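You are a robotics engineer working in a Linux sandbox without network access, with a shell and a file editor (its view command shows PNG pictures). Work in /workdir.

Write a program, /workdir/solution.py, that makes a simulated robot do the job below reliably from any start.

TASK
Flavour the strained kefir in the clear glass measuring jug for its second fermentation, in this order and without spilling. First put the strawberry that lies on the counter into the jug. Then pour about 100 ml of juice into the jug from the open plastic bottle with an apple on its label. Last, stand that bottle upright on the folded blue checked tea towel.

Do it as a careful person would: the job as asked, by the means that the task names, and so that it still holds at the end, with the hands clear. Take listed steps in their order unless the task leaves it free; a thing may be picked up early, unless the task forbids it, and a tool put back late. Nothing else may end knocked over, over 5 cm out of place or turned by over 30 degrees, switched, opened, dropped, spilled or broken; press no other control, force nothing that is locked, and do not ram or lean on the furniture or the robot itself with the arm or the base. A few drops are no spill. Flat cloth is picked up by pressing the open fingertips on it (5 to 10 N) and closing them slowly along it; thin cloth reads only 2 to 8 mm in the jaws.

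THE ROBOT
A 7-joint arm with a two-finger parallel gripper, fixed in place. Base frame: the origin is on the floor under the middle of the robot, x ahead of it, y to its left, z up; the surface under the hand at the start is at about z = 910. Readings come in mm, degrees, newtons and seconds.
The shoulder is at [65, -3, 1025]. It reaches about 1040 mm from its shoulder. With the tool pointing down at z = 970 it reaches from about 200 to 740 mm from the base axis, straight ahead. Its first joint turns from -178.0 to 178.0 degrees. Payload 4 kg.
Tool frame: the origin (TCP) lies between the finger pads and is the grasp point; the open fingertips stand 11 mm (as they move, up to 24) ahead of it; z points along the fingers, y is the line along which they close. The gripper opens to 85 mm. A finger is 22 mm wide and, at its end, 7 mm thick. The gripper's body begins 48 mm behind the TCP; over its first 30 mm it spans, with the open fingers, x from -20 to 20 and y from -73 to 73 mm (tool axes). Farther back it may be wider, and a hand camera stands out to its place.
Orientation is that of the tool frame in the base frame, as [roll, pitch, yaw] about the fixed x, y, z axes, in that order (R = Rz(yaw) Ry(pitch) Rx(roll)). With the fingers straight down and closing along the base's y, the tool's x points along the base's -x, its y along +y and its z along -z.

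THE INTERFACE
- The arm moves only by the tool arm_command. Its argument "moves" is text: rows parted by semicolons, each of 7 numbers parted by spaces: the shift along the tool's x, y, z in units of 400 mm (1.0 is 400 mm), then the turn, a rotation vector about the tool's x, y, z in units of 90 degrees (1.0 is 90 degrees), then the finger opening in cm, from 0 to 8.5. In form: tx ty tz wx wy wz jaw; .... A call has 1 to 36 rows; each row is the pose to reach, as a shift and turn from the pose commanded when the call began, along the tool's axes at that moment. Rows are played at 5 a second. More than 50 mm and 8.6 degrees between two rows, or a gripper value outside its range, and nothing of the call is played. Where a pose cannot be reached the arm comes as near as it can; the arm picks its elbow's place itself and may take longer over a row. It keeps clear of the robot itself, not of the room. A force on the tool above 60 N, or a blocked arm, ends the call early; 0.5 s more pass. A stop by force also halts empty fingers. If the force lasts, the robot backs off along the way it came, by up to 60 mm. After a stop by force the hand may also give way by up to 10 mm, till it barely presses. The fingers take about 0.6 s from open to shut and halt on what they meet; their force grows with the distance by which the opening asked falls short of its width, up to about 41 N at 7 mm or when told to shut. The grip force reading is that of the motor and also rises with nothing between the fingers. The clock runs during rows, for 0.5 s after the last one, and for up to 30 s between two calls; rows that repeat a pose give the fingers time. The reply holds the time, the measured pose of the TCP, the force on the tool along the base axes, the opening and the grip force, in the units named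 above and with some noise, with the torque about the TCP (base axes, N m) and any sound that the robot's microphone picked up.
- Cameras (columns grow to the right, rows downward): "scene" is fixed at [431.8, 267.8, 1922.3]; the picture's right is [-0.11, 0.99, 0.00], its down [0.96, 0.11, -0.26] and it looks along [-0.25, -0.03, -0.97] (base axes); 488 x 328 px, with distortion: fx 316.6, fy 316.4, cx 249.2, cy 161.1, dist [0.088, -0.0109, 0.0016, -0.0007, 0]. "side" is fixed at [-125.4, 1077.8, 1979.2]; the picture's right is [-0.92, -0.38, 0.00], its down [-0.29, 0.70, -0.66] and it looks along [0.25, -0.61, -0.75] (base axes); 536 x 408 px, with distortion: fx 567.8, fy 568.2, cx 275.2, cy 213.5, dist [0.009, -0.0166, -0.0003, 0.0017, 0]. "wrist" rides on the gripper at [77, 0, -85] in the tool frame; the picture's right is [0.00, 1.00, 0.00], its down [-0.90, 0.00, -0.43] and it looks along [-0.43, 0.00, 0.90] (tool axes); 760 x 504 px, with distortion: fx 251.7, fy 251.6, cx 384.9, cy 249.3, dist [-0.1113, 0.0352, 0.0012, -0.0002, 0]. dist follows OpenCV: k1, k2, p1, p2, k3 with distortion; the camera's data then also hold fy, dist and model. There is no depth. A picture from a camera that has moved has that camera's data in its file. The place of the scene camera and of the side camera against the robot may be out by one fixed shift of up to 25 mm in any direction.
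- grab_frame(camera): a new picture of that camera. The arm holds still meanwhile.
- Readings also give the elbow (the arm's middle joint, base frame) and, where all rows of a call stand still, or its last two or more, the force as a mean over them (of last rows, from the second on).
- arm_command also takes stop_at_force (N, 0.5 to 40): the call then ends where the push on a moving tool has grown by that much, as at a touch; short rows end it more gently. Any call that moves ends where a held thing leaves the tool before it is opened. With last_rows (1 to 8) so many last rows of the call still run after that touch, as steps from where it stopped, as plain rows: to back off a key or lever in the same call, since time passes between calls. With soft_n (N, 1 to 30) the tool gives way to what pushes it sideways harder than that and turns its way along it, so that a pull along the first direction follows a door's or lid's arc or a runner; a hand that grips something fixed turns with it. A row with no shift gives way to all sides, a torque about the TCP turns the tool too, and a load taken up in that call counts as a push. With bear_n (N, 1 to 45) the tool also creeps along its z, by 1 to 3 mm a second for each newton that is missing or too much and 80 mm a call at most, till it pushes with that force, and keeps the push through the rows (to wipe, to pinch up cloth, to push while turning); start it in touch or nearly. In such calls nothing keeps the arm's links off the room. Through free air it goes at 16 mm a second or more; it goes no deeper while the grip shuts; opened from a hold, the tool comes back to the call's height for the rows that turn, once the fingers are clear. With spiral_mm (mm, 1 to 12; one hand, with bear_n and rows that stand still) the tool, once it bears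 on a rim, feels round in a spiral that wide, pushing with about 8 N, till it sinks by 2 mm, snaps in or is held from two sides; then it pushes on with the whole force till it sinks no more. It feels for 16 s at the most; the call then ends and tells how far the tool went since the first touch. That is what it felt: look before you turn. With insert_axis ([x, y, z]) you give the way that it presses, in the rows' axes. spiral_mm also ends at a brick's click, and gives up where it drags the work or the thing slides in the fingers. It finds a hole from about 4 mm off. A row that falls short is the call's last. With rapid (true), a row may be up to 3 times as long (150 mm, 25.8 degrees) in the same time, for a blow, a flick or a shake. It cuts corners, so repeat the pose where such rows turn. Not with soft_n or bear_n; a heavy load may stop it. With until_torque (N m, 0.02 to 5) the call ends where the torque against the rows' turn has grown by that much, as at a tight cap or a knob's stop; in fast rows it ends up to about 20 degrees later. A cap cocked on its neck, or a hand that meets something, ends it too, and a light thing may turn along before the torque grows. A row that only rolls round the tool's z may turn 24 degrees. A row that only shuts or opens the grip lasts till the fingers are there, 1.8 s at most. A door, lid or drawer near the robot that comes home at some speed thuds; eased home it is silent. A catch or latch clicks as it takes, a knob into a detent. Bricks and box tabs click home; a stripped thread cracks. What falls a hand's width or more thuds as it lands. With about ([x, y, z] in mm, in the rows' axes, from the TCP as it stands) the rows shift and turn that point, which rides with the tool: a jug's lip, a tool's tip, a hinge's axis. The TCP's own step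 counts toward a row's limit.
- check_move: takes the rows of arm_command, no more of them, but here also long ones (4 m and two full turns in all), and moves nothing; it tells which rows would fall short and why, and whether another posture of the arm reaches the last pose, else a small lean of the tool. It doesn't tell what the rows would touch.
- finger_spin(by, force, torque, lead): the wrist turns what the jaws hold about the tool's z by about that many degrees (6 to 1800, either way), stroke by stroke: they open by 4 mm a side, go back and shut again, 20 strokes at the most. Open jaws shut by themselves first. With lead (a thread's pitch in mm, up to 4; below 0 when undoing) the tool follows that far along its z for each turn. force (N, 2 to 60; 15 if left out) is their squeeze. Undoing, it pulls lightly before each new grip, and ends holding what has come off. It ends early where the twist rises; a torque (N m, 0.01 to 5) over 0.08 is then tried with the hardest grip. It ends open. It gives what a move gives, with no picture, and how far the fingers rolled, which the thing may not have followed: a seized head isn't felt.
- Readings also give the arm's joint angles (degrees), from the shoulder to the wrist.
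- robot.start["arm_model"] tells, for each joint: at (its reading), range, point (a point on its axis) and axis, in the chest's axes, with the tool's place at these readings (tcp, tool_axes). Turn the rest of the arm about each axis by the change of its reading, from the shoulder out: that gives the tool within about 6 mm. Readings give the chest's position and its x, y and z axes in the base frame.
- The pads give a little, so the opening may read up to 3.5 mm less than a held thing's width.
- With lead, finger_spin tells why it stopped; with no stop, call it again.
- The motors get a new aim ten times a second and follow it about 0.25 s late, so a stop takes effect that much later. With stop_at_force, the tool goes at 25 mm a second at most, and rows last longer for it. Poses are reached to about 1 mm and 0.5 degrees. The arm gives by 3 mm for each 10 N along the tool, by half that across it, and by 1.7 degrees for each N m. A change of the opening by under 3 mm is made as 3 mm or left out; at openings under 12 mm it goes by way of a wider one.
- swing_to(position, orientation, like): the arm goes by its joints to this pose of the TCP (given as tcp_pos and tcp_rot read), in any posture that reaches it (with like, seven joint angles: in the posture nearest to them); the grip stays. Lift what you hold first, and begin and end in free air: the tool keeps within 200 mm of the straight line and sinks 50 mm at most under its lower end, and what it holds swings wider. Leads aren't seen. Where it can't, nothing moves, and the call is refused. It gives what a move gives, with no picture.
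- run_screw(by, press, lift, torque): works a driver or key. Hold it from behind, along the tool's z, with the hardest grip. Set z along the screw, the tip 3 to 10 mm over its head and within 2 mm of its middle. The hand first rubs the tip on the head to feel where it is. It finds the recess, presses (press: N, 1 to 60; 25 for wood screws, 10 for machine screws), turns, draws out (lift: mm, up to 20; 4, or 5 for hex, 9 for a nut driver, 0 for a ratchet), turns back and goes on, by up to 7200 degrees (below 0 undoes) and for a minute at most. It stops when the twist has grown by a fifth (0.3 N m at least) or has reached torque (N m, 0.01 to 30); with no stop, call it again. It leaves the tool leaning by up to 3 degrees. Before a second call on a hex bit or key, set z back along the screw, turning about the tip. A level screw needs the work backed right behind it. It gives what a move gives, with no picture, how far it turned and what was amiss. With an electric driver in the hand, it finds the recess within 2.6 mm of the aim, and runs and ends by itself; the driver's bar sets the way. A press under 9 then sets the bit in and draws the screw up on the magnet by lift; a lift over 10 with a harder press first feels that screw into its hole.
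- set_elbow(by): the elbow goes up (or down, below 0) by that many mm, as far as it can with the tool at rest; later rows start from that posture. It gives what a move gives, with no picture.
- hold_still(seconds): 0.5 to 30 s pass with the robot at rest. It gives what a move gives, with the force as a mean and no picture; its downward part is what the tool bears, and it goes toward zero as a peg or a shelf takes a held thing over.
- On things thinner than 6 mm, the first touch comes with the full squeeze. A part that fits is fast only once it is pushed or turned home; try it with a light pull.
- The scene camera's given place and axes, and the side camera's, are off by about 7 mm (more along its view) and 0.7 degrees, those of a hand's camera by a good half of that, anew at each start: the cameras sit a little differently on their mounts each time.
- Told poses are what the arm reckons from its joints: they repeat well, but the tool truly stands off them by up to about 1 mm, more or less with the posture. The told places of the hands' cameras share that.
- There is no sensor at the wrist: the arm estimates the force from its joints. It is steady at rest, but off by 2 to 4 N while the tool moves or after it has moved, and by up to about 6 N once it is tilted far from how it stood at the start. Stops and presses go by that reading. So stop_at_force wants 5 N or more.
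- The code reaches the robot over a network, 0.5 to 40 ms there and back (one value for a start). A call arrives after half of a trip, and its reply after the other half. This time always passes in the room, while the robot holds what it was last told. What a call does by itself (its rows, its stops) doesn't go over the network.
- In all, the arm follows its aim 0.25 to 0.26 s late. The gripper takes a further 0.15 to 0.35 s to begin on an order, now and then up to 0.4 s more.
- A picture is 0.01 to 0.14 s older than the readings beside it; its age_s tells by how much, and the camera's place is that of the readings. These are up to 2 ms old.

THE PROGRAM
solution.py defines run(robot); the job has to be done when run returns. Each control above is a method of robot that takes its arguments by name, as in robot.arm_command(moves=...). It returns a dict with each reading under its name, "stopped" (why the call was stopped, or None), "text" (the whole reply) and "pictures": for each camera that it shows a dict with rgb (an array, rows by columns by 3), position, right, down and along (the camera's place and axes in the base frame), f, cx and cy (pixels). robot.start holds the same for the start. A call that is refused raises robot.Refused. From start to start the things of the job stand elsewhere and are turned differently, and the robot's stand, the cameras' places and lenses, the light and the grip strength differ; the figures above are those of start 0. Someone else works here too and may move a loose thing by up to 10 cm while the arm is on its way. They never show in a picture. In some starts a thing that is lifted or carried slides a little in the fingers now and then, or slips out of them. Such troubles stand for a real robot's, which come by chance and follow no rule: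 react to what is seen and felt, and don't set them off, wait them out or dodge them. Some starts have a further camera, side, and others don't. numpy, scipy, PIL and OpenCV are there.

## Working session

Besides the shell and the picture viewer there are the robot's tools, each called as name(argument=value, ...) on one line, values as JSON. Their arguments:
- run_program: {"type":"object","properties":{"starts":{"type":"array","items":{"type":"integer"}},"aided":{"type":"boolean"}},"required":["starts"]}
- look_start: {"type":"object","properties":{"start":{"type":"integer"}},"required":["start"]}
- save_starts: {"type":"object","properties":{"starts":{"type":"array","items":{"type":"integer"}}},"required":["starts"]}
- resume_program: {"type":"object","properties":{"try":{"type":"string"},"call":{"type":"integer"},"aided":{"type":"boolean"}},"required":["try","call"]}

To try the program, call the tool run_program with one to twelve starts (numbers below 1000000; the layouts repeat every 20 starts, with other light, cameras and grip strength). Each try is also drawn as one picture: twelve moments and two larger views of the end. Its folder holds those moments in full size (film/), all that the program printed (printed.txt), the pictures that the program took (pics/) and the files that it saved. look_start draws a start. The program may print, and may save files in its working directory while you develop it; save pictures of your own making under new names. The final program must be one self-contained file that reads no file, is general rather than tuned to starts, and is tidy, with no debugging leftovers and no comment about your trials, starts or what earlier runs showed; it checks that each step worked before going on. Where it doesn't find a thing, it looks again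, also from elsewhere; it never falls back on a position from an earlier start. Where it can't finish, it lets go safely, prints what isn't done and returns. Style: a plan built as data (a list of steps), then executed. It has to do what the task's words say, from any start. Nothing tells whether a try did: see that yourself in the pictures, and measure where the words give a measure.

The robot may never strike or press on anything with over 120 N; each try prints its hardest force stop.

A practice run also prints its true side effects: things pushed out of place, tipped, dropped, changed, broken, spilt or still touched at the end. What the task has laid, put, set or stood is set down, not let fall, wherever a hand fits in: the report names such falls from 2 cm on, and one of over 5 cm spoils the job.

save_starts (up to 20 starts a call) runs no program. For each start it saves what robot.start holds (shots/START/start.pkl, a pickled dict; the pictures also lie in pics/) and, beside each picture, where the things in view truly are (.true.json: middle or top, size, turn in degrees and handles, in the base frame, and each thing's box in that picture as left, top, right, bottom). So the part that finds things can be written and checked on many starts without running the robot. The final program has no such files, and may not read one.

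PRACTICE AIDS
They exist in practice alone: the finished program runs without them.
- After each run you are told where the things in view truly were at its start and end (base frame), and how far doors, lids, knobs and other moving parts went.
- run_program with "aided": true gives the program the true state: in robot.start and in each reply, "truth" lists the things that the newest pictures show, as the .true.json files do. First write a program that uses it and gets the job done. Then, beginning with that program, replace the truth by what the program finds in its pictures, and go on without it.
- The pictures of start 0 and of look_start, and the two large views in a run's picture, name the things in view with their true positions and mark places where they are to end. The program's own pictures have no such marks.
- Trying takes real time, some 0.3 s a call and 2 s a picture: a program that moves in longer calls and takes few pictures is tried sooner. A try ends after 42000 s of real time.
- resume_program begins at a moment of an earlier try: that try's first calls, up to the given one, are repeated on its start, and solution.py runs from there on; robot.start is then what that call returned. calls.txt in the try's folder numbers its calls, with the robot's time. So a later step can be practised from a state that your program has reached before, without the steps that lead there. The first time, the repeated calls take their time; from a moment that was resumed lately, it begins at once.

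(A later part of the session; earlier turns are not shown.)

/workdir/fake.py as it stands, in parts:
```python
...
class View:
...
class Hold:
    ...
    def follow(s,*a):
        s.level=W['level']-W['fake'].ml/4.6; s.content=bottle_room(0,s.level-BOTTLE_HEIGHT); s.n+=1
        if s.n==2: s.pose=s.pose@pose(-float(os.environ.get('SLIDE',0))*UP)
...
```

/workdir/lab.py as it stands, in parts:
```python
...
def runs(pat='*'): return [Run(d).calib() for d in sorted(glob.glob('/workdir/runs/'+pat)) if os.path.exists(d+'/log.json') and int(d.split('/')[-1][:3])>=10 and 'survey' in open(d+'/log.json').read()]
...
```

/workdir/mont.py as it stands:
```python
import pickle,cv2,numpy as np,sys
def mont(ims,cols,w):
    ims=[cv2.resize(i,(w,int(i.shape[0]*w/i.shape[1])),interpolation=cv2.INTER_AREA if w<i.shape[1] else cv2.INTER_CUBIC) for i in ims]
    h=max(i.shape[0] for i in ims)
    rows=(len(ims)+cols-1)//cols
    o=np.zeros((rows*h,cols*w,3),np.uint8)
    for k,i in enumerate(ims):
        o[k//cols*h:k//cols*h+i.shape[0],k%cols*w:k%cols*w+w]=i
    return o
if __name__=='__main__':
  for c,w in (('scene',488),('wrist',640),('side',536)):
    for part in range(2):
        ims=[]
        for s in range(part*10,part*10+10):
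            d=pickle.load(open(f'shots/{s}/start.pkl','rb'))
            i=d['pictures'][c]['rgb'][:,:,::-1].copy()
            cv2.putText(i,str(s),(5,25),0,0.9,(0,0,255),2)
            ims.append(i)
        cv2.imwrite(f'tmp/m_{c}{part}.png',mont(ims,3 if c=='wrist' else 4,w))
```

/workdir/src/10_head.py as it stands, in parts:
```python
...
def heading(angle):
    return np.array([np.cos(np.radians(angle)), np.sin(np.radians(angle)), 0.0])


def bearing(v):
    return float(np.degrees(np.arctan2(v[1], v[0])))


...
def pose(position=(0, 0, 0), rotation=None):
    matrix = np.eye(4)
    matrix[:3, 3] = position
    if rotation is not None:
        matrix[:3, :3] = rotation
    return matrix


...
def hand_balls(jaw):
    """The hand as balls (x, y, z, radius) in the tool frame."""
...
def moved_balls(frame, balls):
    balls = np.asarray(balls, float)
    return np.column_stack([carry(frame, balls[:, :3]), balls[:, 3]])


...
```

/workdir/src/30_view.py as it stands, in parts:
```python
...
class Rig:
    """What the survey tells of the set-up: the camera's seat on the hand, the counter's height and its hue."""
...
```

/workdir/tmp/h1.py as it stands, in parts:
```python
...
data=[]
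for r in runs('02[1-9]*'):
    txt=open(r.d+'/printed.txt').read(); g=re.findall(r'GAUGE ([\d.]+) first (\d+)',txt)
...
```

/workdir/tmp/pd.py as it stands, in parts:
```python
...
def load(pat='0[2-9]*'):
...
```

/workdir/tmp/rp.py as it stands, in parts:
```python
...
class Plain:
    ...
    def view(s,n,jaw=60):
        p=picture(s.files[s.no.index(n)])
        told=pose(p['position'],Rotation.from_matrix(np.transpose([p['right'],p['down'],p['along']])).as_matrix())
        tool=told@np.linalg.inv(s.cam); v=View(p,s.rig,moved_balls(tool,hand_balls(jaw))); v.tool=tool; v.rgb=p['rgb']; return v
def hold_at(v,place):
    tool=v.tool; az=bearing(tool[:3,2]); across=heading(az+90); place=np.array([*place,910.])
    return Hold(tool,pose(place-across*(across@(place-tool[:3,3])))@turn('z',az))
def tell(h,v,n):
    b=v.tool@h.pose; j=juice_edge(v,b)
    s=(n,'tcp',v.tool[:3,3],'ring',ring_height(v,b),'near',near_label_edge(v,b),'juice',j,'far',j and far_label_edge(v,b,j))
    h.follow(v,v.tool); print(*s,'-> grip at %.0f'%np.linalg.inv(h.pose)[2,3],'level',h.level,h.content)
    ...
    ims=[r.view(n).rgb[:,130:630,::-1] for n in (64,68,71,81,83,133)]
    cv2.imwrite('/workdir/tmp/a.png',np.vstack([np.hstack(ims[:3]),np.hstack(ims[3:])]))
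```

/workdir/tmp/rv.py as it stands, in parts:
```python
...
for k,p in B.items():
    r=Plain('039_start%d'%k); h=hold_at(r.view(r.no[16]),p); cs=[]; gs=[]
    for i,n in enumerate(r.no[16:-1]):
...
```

```bash
cd /workdir; cat > tmp/w1.py <<'EOF'
import sys; sys.path.insert(0,'/workdir/tmp')
from rp import *
B={229:(646,189),227:(590,1)}
rows=[]
for k,p in B.items():
    r=Plain('039_start%d'%k); h=hold_at(r.view(r.no[16]),p); print(k,r.no)
    for i,n in enumerate(r.no[16:-1]):
        v=r.view(n)
        if i==3: h.level=h.content=None
        tell(h,v,n)
    ims=[r.view(n).rgb[:,170:600,::-1].copy() for n in (r.no[16],r.no[17],r.no[19],r.no[21])]
    for im,n in zip(ims,(r.no[16],r.no[17],r.no[19],r.no[21])): cv2.putText(im,'%d/%d'%(k,n),(5,22),0,.8,(255,255,255),2)
    rows.append(np.hstack(ims))
cv2.imwrite('/workdir/tmp/a.png',np.vstack(rows))
EOF
python3 tmp/w1.py; cat runs/039_start229/printed.txt; cat runs/039_start227/printed.txt; cut -c1-110 runs/039_start229/calls.txt | sed -n 55,150p
```

```text
229 [0, 7, 9, 11, 14, 21, 24, 27, 39, 41, 46, 51, 58, 60, 63, 65, 69, 72, 75, 108, 111, 113, 116, 122]
69 tcp [643.5 185.  998.7] ring None near 136.5 juice 132.25 far None -> grip at 86 level 129.25 None
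72 tcp [ 642.8  185.8 1131.3] ring None near 132.0 juice 128.5 far 136.75 -> grip at 82 level 125.25 563.5827381791245
75 tcp [ 470.4  405.5 1117.3] ring None near 128.75 juice None far None -> grip at 87 level 125.25 563.5827381791245
108 tcp [ 516.1  467.7 1133. ] ring None near 134.5 juice 115.5 far 132.5 -> grip at 88 level 116.5 523.2445053851176
111 tcp [ 441.   378.  1121.5] ring None near 123.75 juice None far None -> grip at 98 level 116.5 523.2445053851176
113 tcp [ 332.9  411.3 1144.8] ring None near 134.75 juice 118.0 far 136.0 -> grip at 95 level 115.5 518.6344216372311
116 tcp [ 332.7  411.8 1053.1] ring None near 133.25 juice 115.25 far None -> grip at 96 level 115.5 None
227 [0, 7, 10, 12, 14, 18, 22, 24, 33, 35, 40, 45, 52, 54, 57, 59, 63, 66, 69, 116, 119, 121, 124, 130]
63 tcp [587.6   7.1 998.6] ring None near 132.5 juice 130.0 far None -> grip at 90 level 131.0 None
66 tcp [ 588.     6.3 1134.1] ring None near 130.0 juice 127.5 far None -> grip at 93 level 131.0 None
69 tcp [ 341.2  478.6 1124.5] ring None near 118.0 juice 116.25 far None -> grip at 109 level 131.0 None
116 tcp [ 372.8  549.  1150.9] ring None near 133.5 juice 119.25 far 137.25 -> grip at 105 level 115.5 518.6344216372311
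119 tcp [ 240.3  503.5 1131.5] ring None near 121.5 juice 117.25 far None -> grip at 117 level 115.5 518.6344216372311
121 tcp [ 121.9  506.6 1162.9] ring None near None juice 120.25 far 137.25 -> grip at 113 level 116.5 523.2445053851176
124 tcp [ 122.5  506.4 1067.8] ring None near None juice 116.0 far 135.5 -> grip at 111 level 114.0 511.71929601540137
Done: the strawberry is in the jug, about 99 ml of juice are poured, and the bottle stands on the towel.
Done: the strawberry is in the jug, about 99 ml of juice are poured, and the bottle stands on the towel.
55 84.4 s grab_frame
56 86.1 s arm_command
57 89.2 s arm_command
58 89.2 s grab_frame
59 95.9 s arm_command
60 95.9 s grab_frame
61 99.5 s arm_command
62 100.5 s hold_still
63 101.5 s hold_still
64 102.5 s hold_still
65 103.5 s hold_still
66 104.2 s arm_command
67 105.2 s hold_still
68 106.2 s hold_still
69 107.3 s hold_still
70 108.0 s arm_command
71 109.0 s hold_still
72 110.0 s hold_still
73 111.0 s hold_still
74 112.0 s hold_still
75 113.0 s hold_still
76 114.0 s hold_still
77 115.1 s hold_still
78 115.8 s arm_command
79 116.8 s hold_still
80 117.8 s hold_still
81 118.8 s hold_still
82 119.8 s hold_still
83 120.8 s hold_still
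84 121.8 s hold_still
85 124.0 s arm_command
86 127.0 s arm_command
87 129.5 s hold_still
88 129.5 s grab_frame
89 138.4 s arm_command
90 138.4 s grab_frame
91 142.9 s arm_command
92 142.9 s grab_frame
93 147.2 s arm_command
94 147.2 s grab_frame
95 150.8 s arm_command
96 152.3 s arm_command
97 155.6 s arm_command
98 157.7 s arm_command
99 157.7 s grab_frame
```

View /workdir/tmp/a.png

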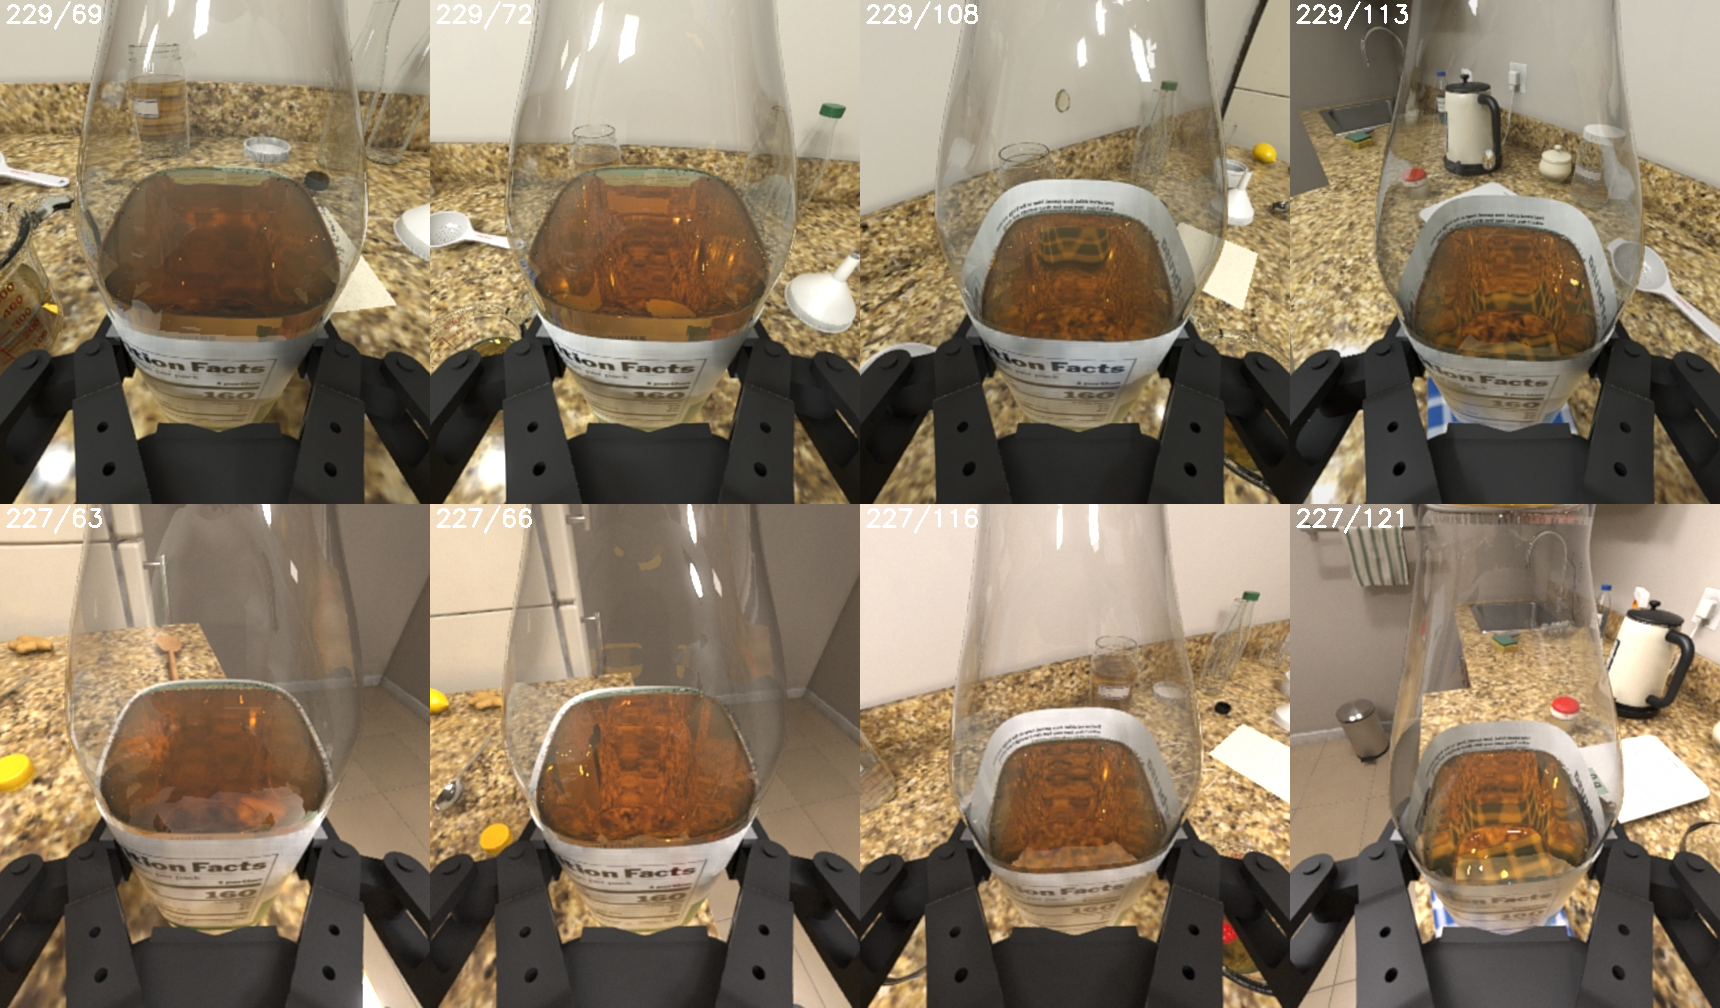

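```bash
cd /workdir
cat lab.py; echo -----; cat build.sh; echo -----; ls dev src; echo; cat dev/spy.py; echo -----; cat dev/resume.py; echo ----; cat dev/e1.py; ls runs | tr '\n' ' '; cat brief.sh
```

```text
"""offline helpers on the real sources"""
import json,glob,pickle,os,sys,time
for _f in sorted(glob.glob('/workdir/src/*.py')): exec(compile(open(_f).read(),_f,'exec'))
np.set_printoptions(precision=1,suppress=True,linewidth=200)
from mont import mont
NAMES={'strawberry':'strawberry','jug':'glass measuring jug','bottle':'apple juice bottle','towel':'folded tea towel'}
def picture(f):
    d=json.load(open(f[:-4]+'.json')); d['rgb']=cv2.imread(f)[:,:,::-1].copy(); return d
def tool_of(p,r): return pose(p,Rotation.from_euler('xyz',r,degrees=True).as_matrix())
def truth_thing(truth,name):
    t=truth[NAMES[name]]; p=np.array(t['centre'],float); p[2]=910
    if name=='jug': p-=16*heading(t['yaw'])
    return p,t['yaw']
class Run:
    def __init__(s,d):
        s.d=d; s.k=int(d.split('start')[-1]); s.log=json.load(open(d+'/log.json'))
        s.files=sorted(glob.glob(d+'/pics/*wrist.png'))
        s.first=s.files.pop(0); s.log=[l for l in s.log if l['cam']=='wrist']; s.rig=Rig(); s.cache={}
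    def start_view(s):
        st=pickle.load(open(f'/workdir/shots/{s.k%20}/start.pkl','rb')); p=picture(s.first)
        return s.make(p,tool_of(st['tcp_pos'],st['tcp_rot']),85)
    def survey(s): return [s.start_view()]+[s.view(i) for i in s.where('survey')]
    def calib(s):
        f=s.d+'/rig.pkl'
        if os.path.exists(f): s.rig.__dict__.update(pickle.load(open(f,'rb')))
        else: calibrate(s.rig,s.survey()); pickle.dump(s.rig.__dict__,open(f,'wb'))
        return s
    def make(s,p,tool,jaw,extra=None):
        balls=hand_balls(jaw)
        if extra is not None: balls=np.vstack([balls,extra])
        v=View(p,s.rig,moved_balls(tool,balls)); v.tool=tool; v.rgb=p['rgb']; return v
    def view(s,i,extra=None):
        l=s.log[i]
        v=s.make(picture(s.files[i]),tool_of(l['tcp'],l['rot']),l['jaw'],extra)
        v.log=l; v.name=s.d.split('/')[-1].replace('_start','s')+':%d'%i; return v
    def where(s,*who): return [i for i,l in enumerate(s.log) if all(w in l['who'] for w in who)]
def runs(pat='*'): return [Run(d).calib() for d in sorted(glob.glob('/workdir/runs/'+pat)) if os.path.exists(d+'/log.json') and int(d.split('/')[-1][:3])>=10 and 'survey' in open(d+'/log.json').read()]
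def heat(s,lo,hi): return cv2.applyColorMap((ramp(s,lo,hi)*255).astype(np.uint8),cv2.COLORMAP_JET)[::-1]
def second(patch,s,p,r=25): return float(s[~patch.within(p,r)].max())
def plot(curves,xr,yr,w=600,h=400):
    im=np.full((h,w,3),255,np.uint8); cols=[(255,0,0),(0,160,0),(0,0,255),(0,160,200),(200,0,200),(0,0,0),(200,160,0),(120,120,120)]
    for x in np.linspace(*xr,11): u=int((x-xr[0])/(xr[1]-xr[0])*w); cv2.line(im,(u,0),(u,h),(220,)*3); cv2.putText(im,'%g'%round(x,2),(u,h-4),0,.4,(0,0,0))
    for y in np.linspace(*yr,6): v=int(h-(y-yr[0])/(yr[1]-yr[0])*h); cv2.line(im,(0,v),(w,v),(220,)*3); cv2.putText(im,'%g'%round(y,2),(0,v+12),0,.4,(0,0,0))
    for k,(x,y,*n) in enumerate(curves):
        P=np.c_[(np.array(x)-xr[0])/(xr[1]-xr[0])*w,h-(np.array(y)-yr[0])/(yr[1]-yr[0])*h]
        cv2.polylines(im,[np.round(P).astype(np.int32)],False,cols[k%8],1,cv2.LINE_AA)
        if n: cv2.putText(im,str(n[0]),(w-90,15+14*k),0,.45,cols[k%8])
    return im
-----
#!/bin/bash
cd /workdir; cat src/*.py > solution.py
for f in "$@"; do cat dev/$f.py >> solution.py; done
python3 -m py_compile solution.py
-----
dev:
e1.py
e2.py
e3.py
e4.py
fault.py
mast.py
resume.py
slide.py
spy.py

src:
10_head.py
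20_arm.py
30_view.py
35_calib.py
40_find.py
45_hold.py
50_gauge.py
55_scene.py
60_job.py
70_plan.py

import json,inspect,traceback,time
STATE={}; LOG=[]
NAMES={'strawberry':'strawberry','jug':'glass measuring jug','bottle':'apple juice bottle','towel':'folded tea towel'}
def _r(v): return [round(float(x),1) for x in v]
def true_thing(name):
    t=STATE['truth'].get(NAMES[name])
    if not t: return None
    p=np.array(t['centre'],float); p[2]=910
    if name=='jug': p-=16*heading(t['yaw'])
    return Thing(p,t['yaw'])
class Spy:
    def __init__(s,r):
        s._r=r; s.start=r.start; s.Refused=r.Refused; s.n=0; s.last=r.start; STATE['truth']={}; s.seen(r.start)
    def seen(s,rep):
        for t in rep.get('truth',[]) or []:
            o=STATE['truth'].get(t['name']); job=STATE.get('job')
            if o and t['name'] in NAMES.values() and np.linalg.norm(np.subtract(o['centre'],t['centre']))>2.5 and not (job and NAMES.get(job.carried)==t['name']):
                print('   TRUTH',t['name'],o['centre'],'->',t['centre'],t['yaw'],t['tilt'])
            STATE['truth'][t['name']]=t
    def __getattr__(s,name):
        f=getattr(s._r,name)
        def call(**kw):
            who=[x.function for x in inspect.stack(0)[1:10] if x.function not in('<lambda>','<genexpr>','<listcomp>','<module>','call','run','play','move','must_move','swing','look','go','w')][:3]
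            try: rep=f(**kw)
            except s._r.Refused as e:
                print('REFUSED',name,who,e); raise
            s.n+=1; s.seen(rep); job=STATE.get('job')
            if name=='grab_frame':
                LOG.append(dict(n=s.n,cam=kw['camera'],who=who,tcp=s.last['tcp_pos'],rot=s.last['tcp_rot'],jaw=job.arm.jaw,held=job.hold and job.hold.pose.tolist(),carried=job.carried,poured=job.poured,
                    truth={k:v for k,v in STATE['truth'].items()},now=[t['name'] for t in rep.get('truth',[]) or []]))
                json.dump(LOG,open('log.json','w')); print(s.n,'PIC',len(LOG)-1,*who)
            elif 'tcp_pos' in rep:
                s.last=rep
                extra=[l for l in rep['text'].split('\n') if not l.startswith(('chest','elbow','joint','tcp_','clock','wrist_force','mean force','moment','grip'))]
                print(s.n,name[:5],'/'.join(who),'t',rep['clock'],rep['tcp_pos'],'F',rep.get('mean force',rep['wrist_force']),'w',rep['gripper_width'],rep['grip_force'],'q',[round(v) for v in rep['joint angles']],*extra)
            return rep
        return call
def _after(cls,fn,g):
    f=getattr(cls,fn)
    def w(self,*a,**k):
        out=f(self,*a,**k); g(self,out,*a,**k); return out
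    setattr(cls,fn,w)
def _found(job,ok,name,*a,**k):
    t=true_thing(name); f=job.things.get(name)
    if not ok: print('   SEE',name,'NONE')
    else: print('   SEE',name,_r(f.place),f.yaw and round(f.yaw),*(('err',_r((f.place-t.place)[:2]),f.yaw and round(wrap(f.yaw-t.yaw))) if t else ()))
def _held(h,out,view,tool):
    t=STATE['truth'].get(NAMES['bottle']); B=tool@h.pose
    print('   HOLD',_r(h.pose[:3,3]),'level',h.level and round(h.level,1),h.content and round(h.content),*(('err',_r(carry(np.linalg.inv(B),t['centre'])-116.5*UP),'tilt',round(np.degrees(np.arccos(min(1,B[2,2])))),t['tilt']) if t else ()))
_after(Job,'__init__',lambda job,o,r: STATE.update(job=job))
_after(Job,'spot',_found); _after(Job,'search',lambda j,ok,name,views,p: len(views)>1 and _found(j,ok,name))
_after(Hold,'follow',_held)
_after(Job,'meter',lambda j,o,st,g: print('   GAUGE %.1f first %.0f tilt %.1f'%(j.poured,g.expected(g.left)+g.volume(0),g.tilt),st))
_after(Job,'pour',lambda j,o: print('   poured %.1f'%j.poured,'left',j.hold.content and round(j.hold.content)))
_after(Gauge,'weigh',lambda g,o,c,f: print('      g t %.1f tilt %.2f vol %.1f first %.0f flow %.1f'%(c,g.tilt,g.volume(0),g.expected(g.left)+g.volume(0),g.expected(g.outflow(1.))),'meas %.2f'%np.degrees(np.arccos((STATE['job'].arm.measured()@STATE['job'].hold.pose)[2,2]))))
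_cal=calibrate
def calibrate(rig,views):
    _cal(rig,views); print('   RIG',_r(rig.mount[:3,3]),_r(Rotation.from_matrix(rig.mount[:3,:3]).as_rotvec(degrees=True)),round(rig.counter,1),rig.hue)
_run=run
def run(robot):
    t=time.process_time()
    try: _run(Spy(robot))
    except Exception: print(traceback.format_exc())
    print('CPU',time.process_time()-t)
    print('\n'*3+' '*3000)
-----
import pickle
def revive(robot,k,rig):
    """a Job in the middle of a try"""
    st=pickle.load(open(f'/workdir/shots/{k%20}/start.pkl','rb'))
    robot.start=dict(robot.start); robot.start.setdefault('arm_model',st['arm_model'])
    job=Job(robot); job.calibrated=True
    job.rig.mount=pose(rig[0],Rotation.from_rotvec(rig[1],degrees=True).as_matrix()); job.rig.counter=910.; job.rig.hue=np.array(rig[2])
    for t in json.load(open(f'/workdir/shots/{k%20}/pics/000_scene.true.json'))['things']: STATE['truth'].setdefault(t['name'],t)
    for n in NAMES: job.things[n]=true_thing(n)
    return job
def inhand(job,tag=''):
    t=STATE['truth'][NAMES['bottle']]; print('   INHAND',tag,_r(carry(np.linalg.inv(job.arm.measured()),t['centre'])),t['tilt'],job.arm.reading['gripper_width'],job.arm.reading['grip_force'])
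----
def _run(robot):
    job=revive(robot,1,([-3.6,2.4,-6.0],[-.1,0,.1],[.161,.362])); arm=job.arm; job.berry_in_jug=True
    arm.move(shifted(arm.aim,-32*UP),step=10)
    arm.set_jaw(74,58)
    view,tool,place=job.look(),arm.measured(),job.things['bottle'].place; az=bearing(tool[:3,2]); inhand(job)
    base=arm.aim
    for z in (20,40,60,80,100,125): arm.move(shifted(base,z*UP),step=4); inhand(job,z)
    job.look()
    for z in (65,165,65,165): arm.move(shifted(base,z*UP),step=15); inhand(job,z)
    job.look()
002_start1 003_start9 004_start9 005_start9 006_start9 007_start7 008_start0 008_start16 008_start8 009_start8 010_start0 010_start16 010_start8 011_start1 011_start9 012_start1 013_start1 014_start1 014_start16 014_start8 014_start9 015_start9 016_start1 017_start9 018_start1 019_start1 020_start1 021_start16 021_start2 022_start2 023_start10 023_start11 023_start12 023_start3 023_start4 023_start5 023_start6 023_start7 024_start3 025_start3 026_start10 026_start12 026_start13 026_start14 026_start15 026_start17 026_start18 026_start19 026_start28 026_start29 027_start13 027_start20 027_start21 027_start28 027_start36 027_start47 027_start58 027_start65 028_start13 028_start31 028_start33 028_start36 028_start37 028_start56 029_start22 029_start24 029_start26 029_start27 030_start22 030_start35 030_start41 030_start76 031_start100 031_start101 031_start102 031_start103 031_start104 031_start105 031_start106 031_start107 031_start108 031_start109 032_start102 032_start109 032_start21 033_start102 033_start104 033_start109 034_start104 034_start108 034_start11 034_start28 035_start210 035_start211 035_start212 035_start213 035_start214 035_start215 035_start216 035_start217 035_start218 035_start219 037_start211 037_start216 039_start221 039_start222 039_start224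 039_start227 039_start228 039_start229 039_start231 039_start233 039_start235 039_start236 #!/bin/bash
# short digest of a dev run
for d in "$@"; do echo "== $d"; grep -vE "^[0-9]+ (swing|hold_|arm_c|PIC)|^ *(g t|TRUTH straw|SEE|HOLD|RIG|REFUSED swing)" $d/printed.txt | grep -v '^ *$' | sed 's/^ *//' | cut -c1-170; grep -E "stopped|out of reach|sound|thud" $d/printed.txt | sed -E 's/ q \[[^]]*\]//' | cut -c1-150; done
```

```bash
cd /workdir; cut -c1-110 runs/039_start227/calls.txt | sed -n 45,105p; nproc; free -g
```

```text
45 71.7 s grab_frame
46 73.6 s arm_command
47 73.6 s grab_frame
48 75.4 s arm_command
49 77.5 s arm_command
50 77.6 s grab_frame
51 78.6 s arm_command
52 80.9 s arm_command
53 80.9 s grab_frame
54 88.9 s arm_command
55 88.9 s grab_frame
56 92.2 s arm_command
57 93.2 s hold_still
58 94.2 s hold_still
59 95.2 s hold_still
60 96.0 s arm_command
61 97.0 s hold_still
62 98.0 s hold_still
63 99.0 s hold_still
64 100.1 s hold_still
65 100.8 s arm_command
66 101.8 s hold_still
67 102.9 s hold_still
68 103.9 s hold_still
69 105.4 s arm_command
70 106.4 s hold_still
71 107.5 s hold_still
72 108.5 s hold_still
73 109.2 s arm_command
74 110.2 s hold_still
75 111.3 s hold_still
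76 112.3 s hold_still
77 113.3 s hold_still
78 114.1 s arm_command
79 115.1 s hold_still
80 116.1 s hold_still
81 117.2 s hold_still
82 118.2 s hold_still
83 119.2 s hold_still
84 120.2 s hold_still
85 121.0 s arm_command
86 122.0 s hold_still
87 123.0 s hold_still
88 124.1 s hold_still
89 125.1 s hold_still
90 126.1 s hold_still
91 127.2 s hold_still
92 129.7 s arm_command
93 133.4 s arm_command
94 135.9 s hold_still
95 135.9 s grab_frame
96 144.4 s arm_command
97 144.4 s grab_frame
98 149.1 s arm_command
99 149.1 s grab_frame
100 153.5 s arm_command
101 153.5 s grab_frame
102 157.3 s arm_command
103 158.8 s arm_command
104 162.9 s arm_command
105 165.0 s arm_command
2
               total        used        free      shared  buff/cache   available
Mem:               3           0           3           0           0           3
Swap:              0           0           0
```

```bash
cd /workdir; grep -E "GAUGE|poured|HOLD|PIC.*(take_bottle|pour|peek|set_down|lower)" runs/034_start104/printed.txt | cut -c1-150; python3 - <<'EOF'
import json
l=json.load(open('/workdir/runs/034_start104/log.json'))
for e in l: print(e['n'],e['who'],e['carried'],e['poured'],e['truth'].get('strawberry',{}).get('centre'), 'strawberry' in e['now'])
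EOF
cat tmp/rq.py tmp/rs.py tmp/ru.py | head -80
```

```text
39 PIC 10 locate take_bottle _run_code
44 PIC 11 approach take_bottle _run_code
46 PIC 12 approach take_bottle _run_code
48 PIC 13 approach take_bottle _run_code
50 PIC 14 approach take_bottle _run_code
53 PIC 15 take_bottle _run_code _run_module_as_main
   HOLD [-74.4, -0.0, 48.9] level 121.8 547 err [3.7, -0.4, 0.3] tilt 0 0
56 PIC 16 take_bottle _run_code _run_module_as_main
   HOLD [-73.9, -0.0, 48.7] level 121.5 546 err [3.0, 0.5, 0.0] tilt 0 0
58 PIC 17 peek pour _run_code
   HOLD [-73.9, -0.0, 48.7] level 121.5 546 err [3.5, 0.1, -0.4] tilt 46 46
   GAUGE 101.9 first 541 tilt 82.9 Stance(azimuth=67.02431776322736, side=1)
92 PIC 18 pour _run_code _run_module_as_main
   HOLD [-74.4, -0.0, 48.9] level 101.2 453 err [3.4, -0.4, 0.1] tilt 0 0
94 PIC 19 peek stand_bottle _run_code
   HOLD [-74.4, -0.0, 48.9] level 101.2 453 err [3.2, 0.4, -0.4] tilt 46 46
96 PIC 20 set_down stand_bottle _run_code
   HOLD [-70.1, -0.0, 46.9] level None None err [3.2, 0.1, -4.7] tilt 0 0
98 PIC 21 lower set_down stand_bottle
   HOLD [-73.9, -0.0, 48.7] level 101.8 455 err [3.2, 0.6, -0.5] tilt 0 0
5 ['survey', '_run_code', '_run_module_as_main'] None 0.0 [541.0, -33.0, 925.0] True
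7 ['survey', '_run_code', '_run_module_as_main'] None 0.0 [541.0, -33.0, 925.0] True
9 ['survey', '_run_code', '_run_module_as_main'] None 0.0 [541.0, -33.0, 925.0] True
12 ['survey', '_run_code', '_run_module_as_main'] None 0.0 [541.0, -33.0, 925.0] True
16 ['locate', 'pick_berry', '_run_code'] None 0.0 [541.0, -33.0, 925.0] True
19 ['approach', 'pick_berry', '_run_code'] None 0.0 [541.0, -33.0, 925.0] True
21 ['approach', 'pick_berry', '_run_code'] None 0.0 [541.0, -33.0, 925.0] True
29 ['approach', 'put_berry', '_run_code'] strawberry 0.0 [506.0, 319.0, 1093.0] True
31 ['approach', 'put_berry', '_run_code'] strawberry 0.0 [510.0, 332.0, 1038.0] True
35 ['put_berry', '_run_code', '_run_module_as_main'] None 0.0 [506.0, 350.0, 946.0] True
39 ['locate', 'take_bottle', '_run_code'] None 0.0 [506.0, 350.0, 946.0] True
44 ['approach', 'take_bottle', '_run_code'] None 0.0 [506.0, 350.0, 946.0] True
46 ['approach', 'take_bottle', '_run_code'] None 0.0 [506.0, 350.0, 946.0] True
48 ['approach', 'take_bottle', '_run_code'] None 0.0 [506.0, 350.0, 946.0] True
50 ['approach', 'take_bottle', '_run_code'] None 0.0 [506.0, 350.0, 946.0] True
53 ['take_bottle', '_run_code', '_run_module_as_main'] bottle 0.0 [506.0, 350.0, 946.0] True
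56 ['take_bottle', '_run_code', '_run_module_as_main'] bottle 0.0 [506.0, 350.0, 946.0] True
58 ['peek', 'pour', '_run_code'] bottle 0.0 [506.0, 350.0, 946.0] True
92 ['pour', '_run_code', '_run_module_as_main'] bottle 101.9045959243593 [482.0, 344.0, 961.0] True
94 ['peek', 'stand_bottle', '_run_code'] bottle 101.9045959243593 [482.0, 344.0, 961.0] True
96 ['set_down', 'stand_bottle', '_run_code'] bottle 101.9045959243593 [482.0, 344.0, 961.0] True
98 ['lower', 'set_down', 'stand_bottle'] bottle 101.9045959243593 [482.0, 344.0, 961.0] True
103 ['stand_bottle', '_run_code', '_run_module_as_main'] None 101.9045959243593 [482.0, 344.0, 961.0] True
import sys; sys.path.insert(0,'/workdir/tmp')
from rp import *
r=Plain('035_start216'); h=hold_at(r.view(64),(561,125)); h2=hold_at(r.view(133),(561,133))
jug=np.array([507.,287,910]); ims=[]
for n,hh in ((71,h),(74,h),(77,h),(139,h2)):
    v=r.view(n); w=v.without(moved_balls(v.tool@hh.pose,bottle_core()))
    patch=Patch(jug,200,1.5,910); patch.wanted=patch.within(jug,130)
    s=pooled([w],patch,lambda a,b: jug_scores(a,b,15/6.9)); raw=jug_scores(w,patch,15/6.9)
    print(n,'cam',v.place,'pooled',patch.peak(s),'raw',patch.peak(raw*patch.wanted), 'dip',np.degrees(np.arcsin(unit(v.place-jug)[2])))
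    im=v.rgb[:,:,::-1].copy(); im[w.free==0]//=2; ims.append(im)
cv2.imwrite('/workdir/tmp/a.png',np.vstack([np.hstack(ims[:2]),np.hstack(ims[2:])]))
# all peeks at the jug in logged runs
for R in runs('03*')+runs('02[6-9]*'):
    for i in R.where('peek','pour')[:3]:
        v=R.view(i); H=np.array(v.log['held']); 
        if not v.log['truth']: continue
        jug=truth_thing(v.log['truth'],'jug')[0]
        w=v.without(moved_balls(v.tool@H,bottle_core())); patch=Patch(jug,200,1.5,910); patch.wanted=patch.within(jug,130)
        s=pooled([w],patch,lambda a,b: jug_scores(a,b,15/6.9)); p,sc=patch.peak(s)
        print(v.name,'pitch %.0f'%np.degrees(np.arcsin(abs(H[2,2]))),'height %.0f'%(v.place[2]-910),'score %.2f'%sc,'err',(p-jug)[:2],'second %.2f'%second(patch,s,p))
import sys; sys.path.insert(0,'/workdir')
from lab import *
def mask_old(v,B): return v.without(moved_balls(B,bottle_core()))
def core2(top,extra): return np.array([(0,0,z,np.linalg.norm(bottle_wall(z,heading(45))[:2])+extra) for z in range(30,top+1,20)])
V={'old':bottle_core(),'t210':core2(210,-2),'t170':core2(170,-2),'t150':core2(150,-2),'t130':core2(130,0)}
ims=[]
for R in runs('037*')+runs('034*')+runs('030*')+runs('028*'):
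    for i in R.where('peek','pour')[:3]:
        v=R.view(i); H=np.array(v.log['held']); jug=truth_thing(v.log['truth'],'jug')[0]; out=[]
        if R.d.split('/')[-1]=='030_start35': continue
        for k,c in V.items():
            w=v.without(moved_balls(v.tool@H,c)); patch=Patch(jug,200,1.5,910); patch.wanted=patch.within(jug,130)
            s=pooled([w],patch,lambda a,b: jug_scores(a,b,15/6.9)); p,sc=patch.peak(s)
            out.append('%s %.2f/%.2f e%3.0f'%(k,sc,second(patch,s,p),apart(p,jug)))
            if '037' in R.d and i==17 and k in('old','t150'): im=v.rgb[:,:,::-1].copy(); im[w.free==0]//=2; ims.append(im)
        print(v.name.ljust(11),'pitch %2.0f'%np.degrees(np.arcsin(abs(H[2,2]))),' | '.join(out))
cv2.imwrite('/workdir/tmp/a.png',np.vstack([np.hstack(ims[:2]),np.hstack(ims[2:])]))
import sys; sys.path.insert(0,'/workdir')
from lab import *
New=Hold; exec(open('/workdir/tmp/hold_old.py').read()); Old=Hold
E={0:[],1:[]}
for R in runs('03[02347]*')+runs('02[6-9]*'):
    hs=None; out=[]; poured=0; worst=0
    for i,l in enumerate(R.log):
        if not l['held']: hs=None; continue
        v=R.view(i)
        if hs is None: hs=[C(v.tool,v.tool@np.array(l['held'])) for C in (Old,New)]; out.append('[p%d]'%round(np.degrees(np.arcsin(abs(l['held'][2][2])))))
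        if l['poured']!=poured: poured=l['poured']; hs[0].level=hs[1].level=hs[1].content=None
        for h in hs: h.follow(v,v.tool)
        if 'apple juice bottle' not in l['now']: continue
        e=[(carry(np.linalg.inv(v.tool@h.pose),l['truth']['apple juice bottle']['centre'])-116.5*UP)[2] for h in hs]
        for k in (0,1): E[k].append(e[k])
        worst=max(worst,abs(e[0]-e[1])); out.append('%.0f/%.0f'%tuple(e))
    if worst>1: print(R.d.split('/')[-1].replace('_start','s').ljust(8),*out)
for k in E: e=np.abs(E[k]); print(k,len(e),'mean %.2f'%e.mean(),'>6:',(e>6).sum(),'max %.0f'%e.max())
print('towel peeks')
for R in runs('03[02347]*')+runs('02[6-9]*'):
    for i in R.where('peek','stand_bottle')[:2]:
        v=R.view(i); H=np.array(v.log['held']); t=truth_thing(v.log['truth'],'towel')[0]; es=[]
        for top in (217,133.5):
            patch=Patch(t,270,1.5,910); patch.wanted=patch.within(t,130)
            f=find_towel([v.without(moved_balls(v.tool@H,bottle_core(top)))],patch); es.append(f and round(apart(f.place,t)))
        print(v.name,*es,end=' | ')
```

```bash
cd /workdir; cat > tmp/ds.py <<'EOF'
"""dataset of upright in-hand pictures before and after the pour"""
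import sys,re; sys.path.insert(0,'/workdir/tmp')
from rp import *
PLACE={0:None}
def place_of(k):
    t={x['name']:x for x in json.load(open(f'/workdir/shots/{k%20}/pics/000_scene.true.json'))['things']}
    return t['apple juice bottle']['centre'][:2]
Z={231:962,236:961,221:959,224:959,228:960,229:961,233:961,235:960,222:960,227:957}
def lite(v):
    return dict(told=v.told,lens=v.lens,dist=v.distortion,rgb=v.rgb,rig=dict(v.rig.__dict__),tool=v.tool)
data=[]
for R in runs('02[1-9]*')+runs('03*'):
    idx=[i for i,l in enumerate(R.log) if l['held']]
    if not idx or max(R.log[i]['poured'] for i in idx)<30: continue
    item=dict(name=R.d.split('/')[-1].replace('_start','s'),pics=[],gauge=max(l['poured'] for l in R.log))
    for i in idx:
        l=R.log[i]; v=R.view(i); H=np.array(l['held'])
        if (v.tool@H)[2,2]<0.99: continue
        t=l['truth'].get('apple juice bottle') if 'apple juice bottle' in l['now'] else None
        item['pics'].append(dict(lite(v),held=H,poured=l['poured'],who=l['who'][0],truth=t and t['centre']))
    zs=[l['truth']['strawberry']['centre'][2] for l in R.log if 'strawberry' in l['now'] and l['truth']]
    z0=[l['truth']['strawberry']['centre'][2] for l in R.log if 'strawberry' in l['now'] and l['truth'] and l['who'][0] in('take_bottle','peek') and l['poured']==0]
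    item['z']=(z0[-1] if z0 else None,zs[-1] if zs else None); data.append(item); print(item['name'],len(item['pics']),round(item['gauge']),item['z'],flush=True)
for d in sorted(glob.glob('/workdir/runs/03[59]*')):
    d=d.split('/')[-1]; k=int(d.split('start')[-1])
    if k==211: continue
    r=Plain(d); item=dict(name=d.replace('_start','s'),pics=[],gauge=float(re.findall(r'about (\d+) ml',open(r.d+'/printed.txt').read())[0]),z=(946,Z.get(k)))
    views=[r.view(n) for n in r.no[12:-1]]
    first=next(i for i,v in enumerate(views) if abs(v.tool[2,3]-998)<8 and abs(v.tool[2,2])<.5 and np.linalg.norm(views[i+1].tool[:2,3]-v.tool[:2,3])<6)
    v=views[first]; az=bearing(v.tool[:3,2]); pitch=-np.degrees(np.arcsin(v.tool[2,2]))
    h=hold_at(v,(v.tool[:3,3]-0.6*(8-pitch)*heading(az))[:2]); nos=r.no[12:-1]; poured=0
    for i in range(first,len(views)):
        v=views[i]
        if i>first and nos[i]-nos[i-1]>20: poured=item['gauge']; h.level=h.content=None
        if (v.tool@h.pose)[2,2]>=0.99: item['pics'].append(dict(lite(v),held=h.pose.copy(),poured=poured,who='',truth=None))
        h.follow(v,v.tool)
    data.append(item); print(item['name'],len(item['pics']),item['gauge'],item['z'],[p['poured'] for p in item['pics']],flush=True)
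pickle.dump(data,open('/workdir/tmp/levels.pkl','wb'))
EOF
time python3 tmp/ds.py 2>&1 | paste - - - | cut -c1-220; ls -la tmp/levels.pkl
```

```text
021s16 5 116 (946.0, 962.0)	021s2 5 99 (946.0, 962.0)	022s2 5 101 (925.0, 925.0)
023s11 5 99 (946.0, 959.0)	023s12 5 99 (947.0, 960.0)	023s3 5 100 (946.0, 960.0)
023s4 5 101 (946.0, 961.0)	023s5 5 101 (946.0, 960.0)	023s6 5 100 (946.0, 960.0)
023s7 5 101 (946.0, 952.0)	026s10 5 100 (946.0, 963.0)	026s12 5 100 (946.0, 961.0)
026s14 5 100 (946.0, 959.0)	026s15 5 100 (946.0, 960.0)	026s17 5 100 (946.0, 960.0)
026s18 5 101 (946.0, 961.0)	026s19 5 99 (946.0, 961.0)	026s29 5 100 (946.0, 960.0)
027s13 6 101 (946.0, 970.0)	027s20 5 99 (946.0, 958.0)	027s21 9 99 (947.0, 959.0)
027s28 5 99 (946.0, 959.0)	027s47 9 99 (946.0, 952.0)	027s58 5 99 (946.0, 962.0)
027s65 5 102 (946.0, 961.0)	028s13 5 100 (946.0, 958.0)	028s31 5 102 (946.0, 960.0)
028s33 5 100 (946.0, 958.0)	028s36 5 99 (946.0, 961.0)	028s37 5 100 (946.0, 959.0)
028s56 5 99 (946.0, 962.0)	029s26 5 100 (946.0, 960.0)	029s27 5 100 (946.0, 962.0)
030s22 5 101 (946.0, 961.0)	030s35 9 99 (946.0, 960.0)	030s41 5 102 (946.0, 961.0)
030s76 5 99 (946.0, 960.0)	031s100 5 98 (None, None)	031s101 5 101 (None, None)
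031s102 7 101 (None, None)	031s103 5 102 (None, None)	031s104 5 99 (None, None)
031s105 5 101 (None, None)	031s106 5 100 (None, None)	031s107 5 99 (None, None)
031s108 5 100 (None, None)	031s109 9 99 (None, None)	032s102 6 99 (946.0, 961.0)
032s109 5 99 (946.0, 961.0)	032s21 5 99 (946.0, 961.0)	033s102 8 100 (946.0, 961.0)
033s104 8 100 (946.0, 958.0)	033s109 8 98 (946.0, 959.0)	034s104 5 102 (946.0, 961.0)
034s108 5 99 (946.0, 959.0)	034s11 5 101 (946.0, 959.0)	034s28 5 102 (946.0, 953.0)
037s211 9 98 (946.0, 959.0)	037s216 10 101 (946.0, 961.0)	035s210 5 101.0 (946, None) [0, 0, 101.0, 101.0, 101.0]
035s212 5 99.0 (946, None) [0, 0, 99.0, 99.0, 99.0]	035s213 5 98.0 (946, None) [0, 0, 98.0, 98.0, 98.0]	035s214 5 100.0 (946, None) [0, 0, 100.0, 100.0, 100.0]
035s215 5 99.0 (946, None) [0, 0, 99.0, 99.0, 99.0]	035s216 4 102.0 (946, None) [0, 0, 0, 0]	035s217 5 100.0 (946, None) [0, 0, 100.0, 100.0, 100.0]
035s218 5 102.0 (946, None) [0, 0, 102.0, 102.0, 102.0]	035s219 5 99.0 (946, None) [0, 0, 99.0, 99.0, 99.0]	039s221 5 99.0 (946, 959) [0, 0, 99.0, 99.0, 99.0]
039s222 5 100.0 (946, 960) [0, 0, 100.0, 100.0, 100.0]	039s224 5 100.0 (946, 959) [0, 0, 100.0, 100.0, 100.0]	039s227 5 99.0 (946, 957) [0, 0, 99.0, 99.0, 99.0]
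039s228 5 100.0 (946, 960) [0, 0, 100.0, 100.0, 100.0]	039s229 5 99.0 (946, 961) [0, 0, 99.0, 99.0, 99.0]	039s231 5 100.0 (946, 962) [0, 0, 100.0, 100.0, 100.0]
039s233 5 100.0 (946, 961) [0, 0, 100.0, 100.0, 100.0]	039s235 5 102.0 (946, 960) [0, 0, 102.0, 102.0, 102.0]	039s236 5 102.0 (946, 961) [0, 0, 102.0, 102.0, 102.0]
-rw-r--r-- 1 agent agent 491036552 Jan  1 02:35 tmp/levels.pkl
real	0m40.382s
user	1m3.533s
sys	0m3.208s
```

```bash
cd /workdir; cat > tmp/dl.py <<'EOF'
import sys; sys.path.insert(0,'/workdir')
from lab import *
data=pickle.load(open('/workdir/tmp/levels.pkl','rb'))
def view(p):
    rig=Rig(); rig.__dict__.update(p['rig']); T=p['told']
    pic=dict(rgb=p['rgb'],right=T[:3,0],down=T[:3,1],along=T[:3,2],position=T[:3,3],f=p['lens'][0,0],fy=p['lens'][1,1],cx=p['lens'][0,2],cy=p['lens'][1,2],dist=p['dist'])
    v=View(pic,rig,moved_balls(p['tool'],hand_balls(60))); v.rgb=p['rgb']; v.tool=p['tool']; return v
EOF
cat > tmp/w2.py <<'EOF'
from dl import *
tiles=[]
sel=[d for d in data if d['name'][:3] in('039','035','034','037')]
for d in sel:
    p=d['pics'][0]; im=p['rgb'][130:390,290:480,::-1].copy(); cv2.putText(im,d['name'],(2,14),0,.5,(0,0,255),2); tiles.append(im)
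tiles+=[np.zeros_like(tiles[0])]*(-len(tiles)%9)
cv2.imwrite('/workdir/tmp/a.png',np.vstack([np.hstack(tiles[i:i+9]) for i in range(0,len(tiles),9)]))
EOF
cd tmp; python3 w2.py
```

```text
(no output)
```

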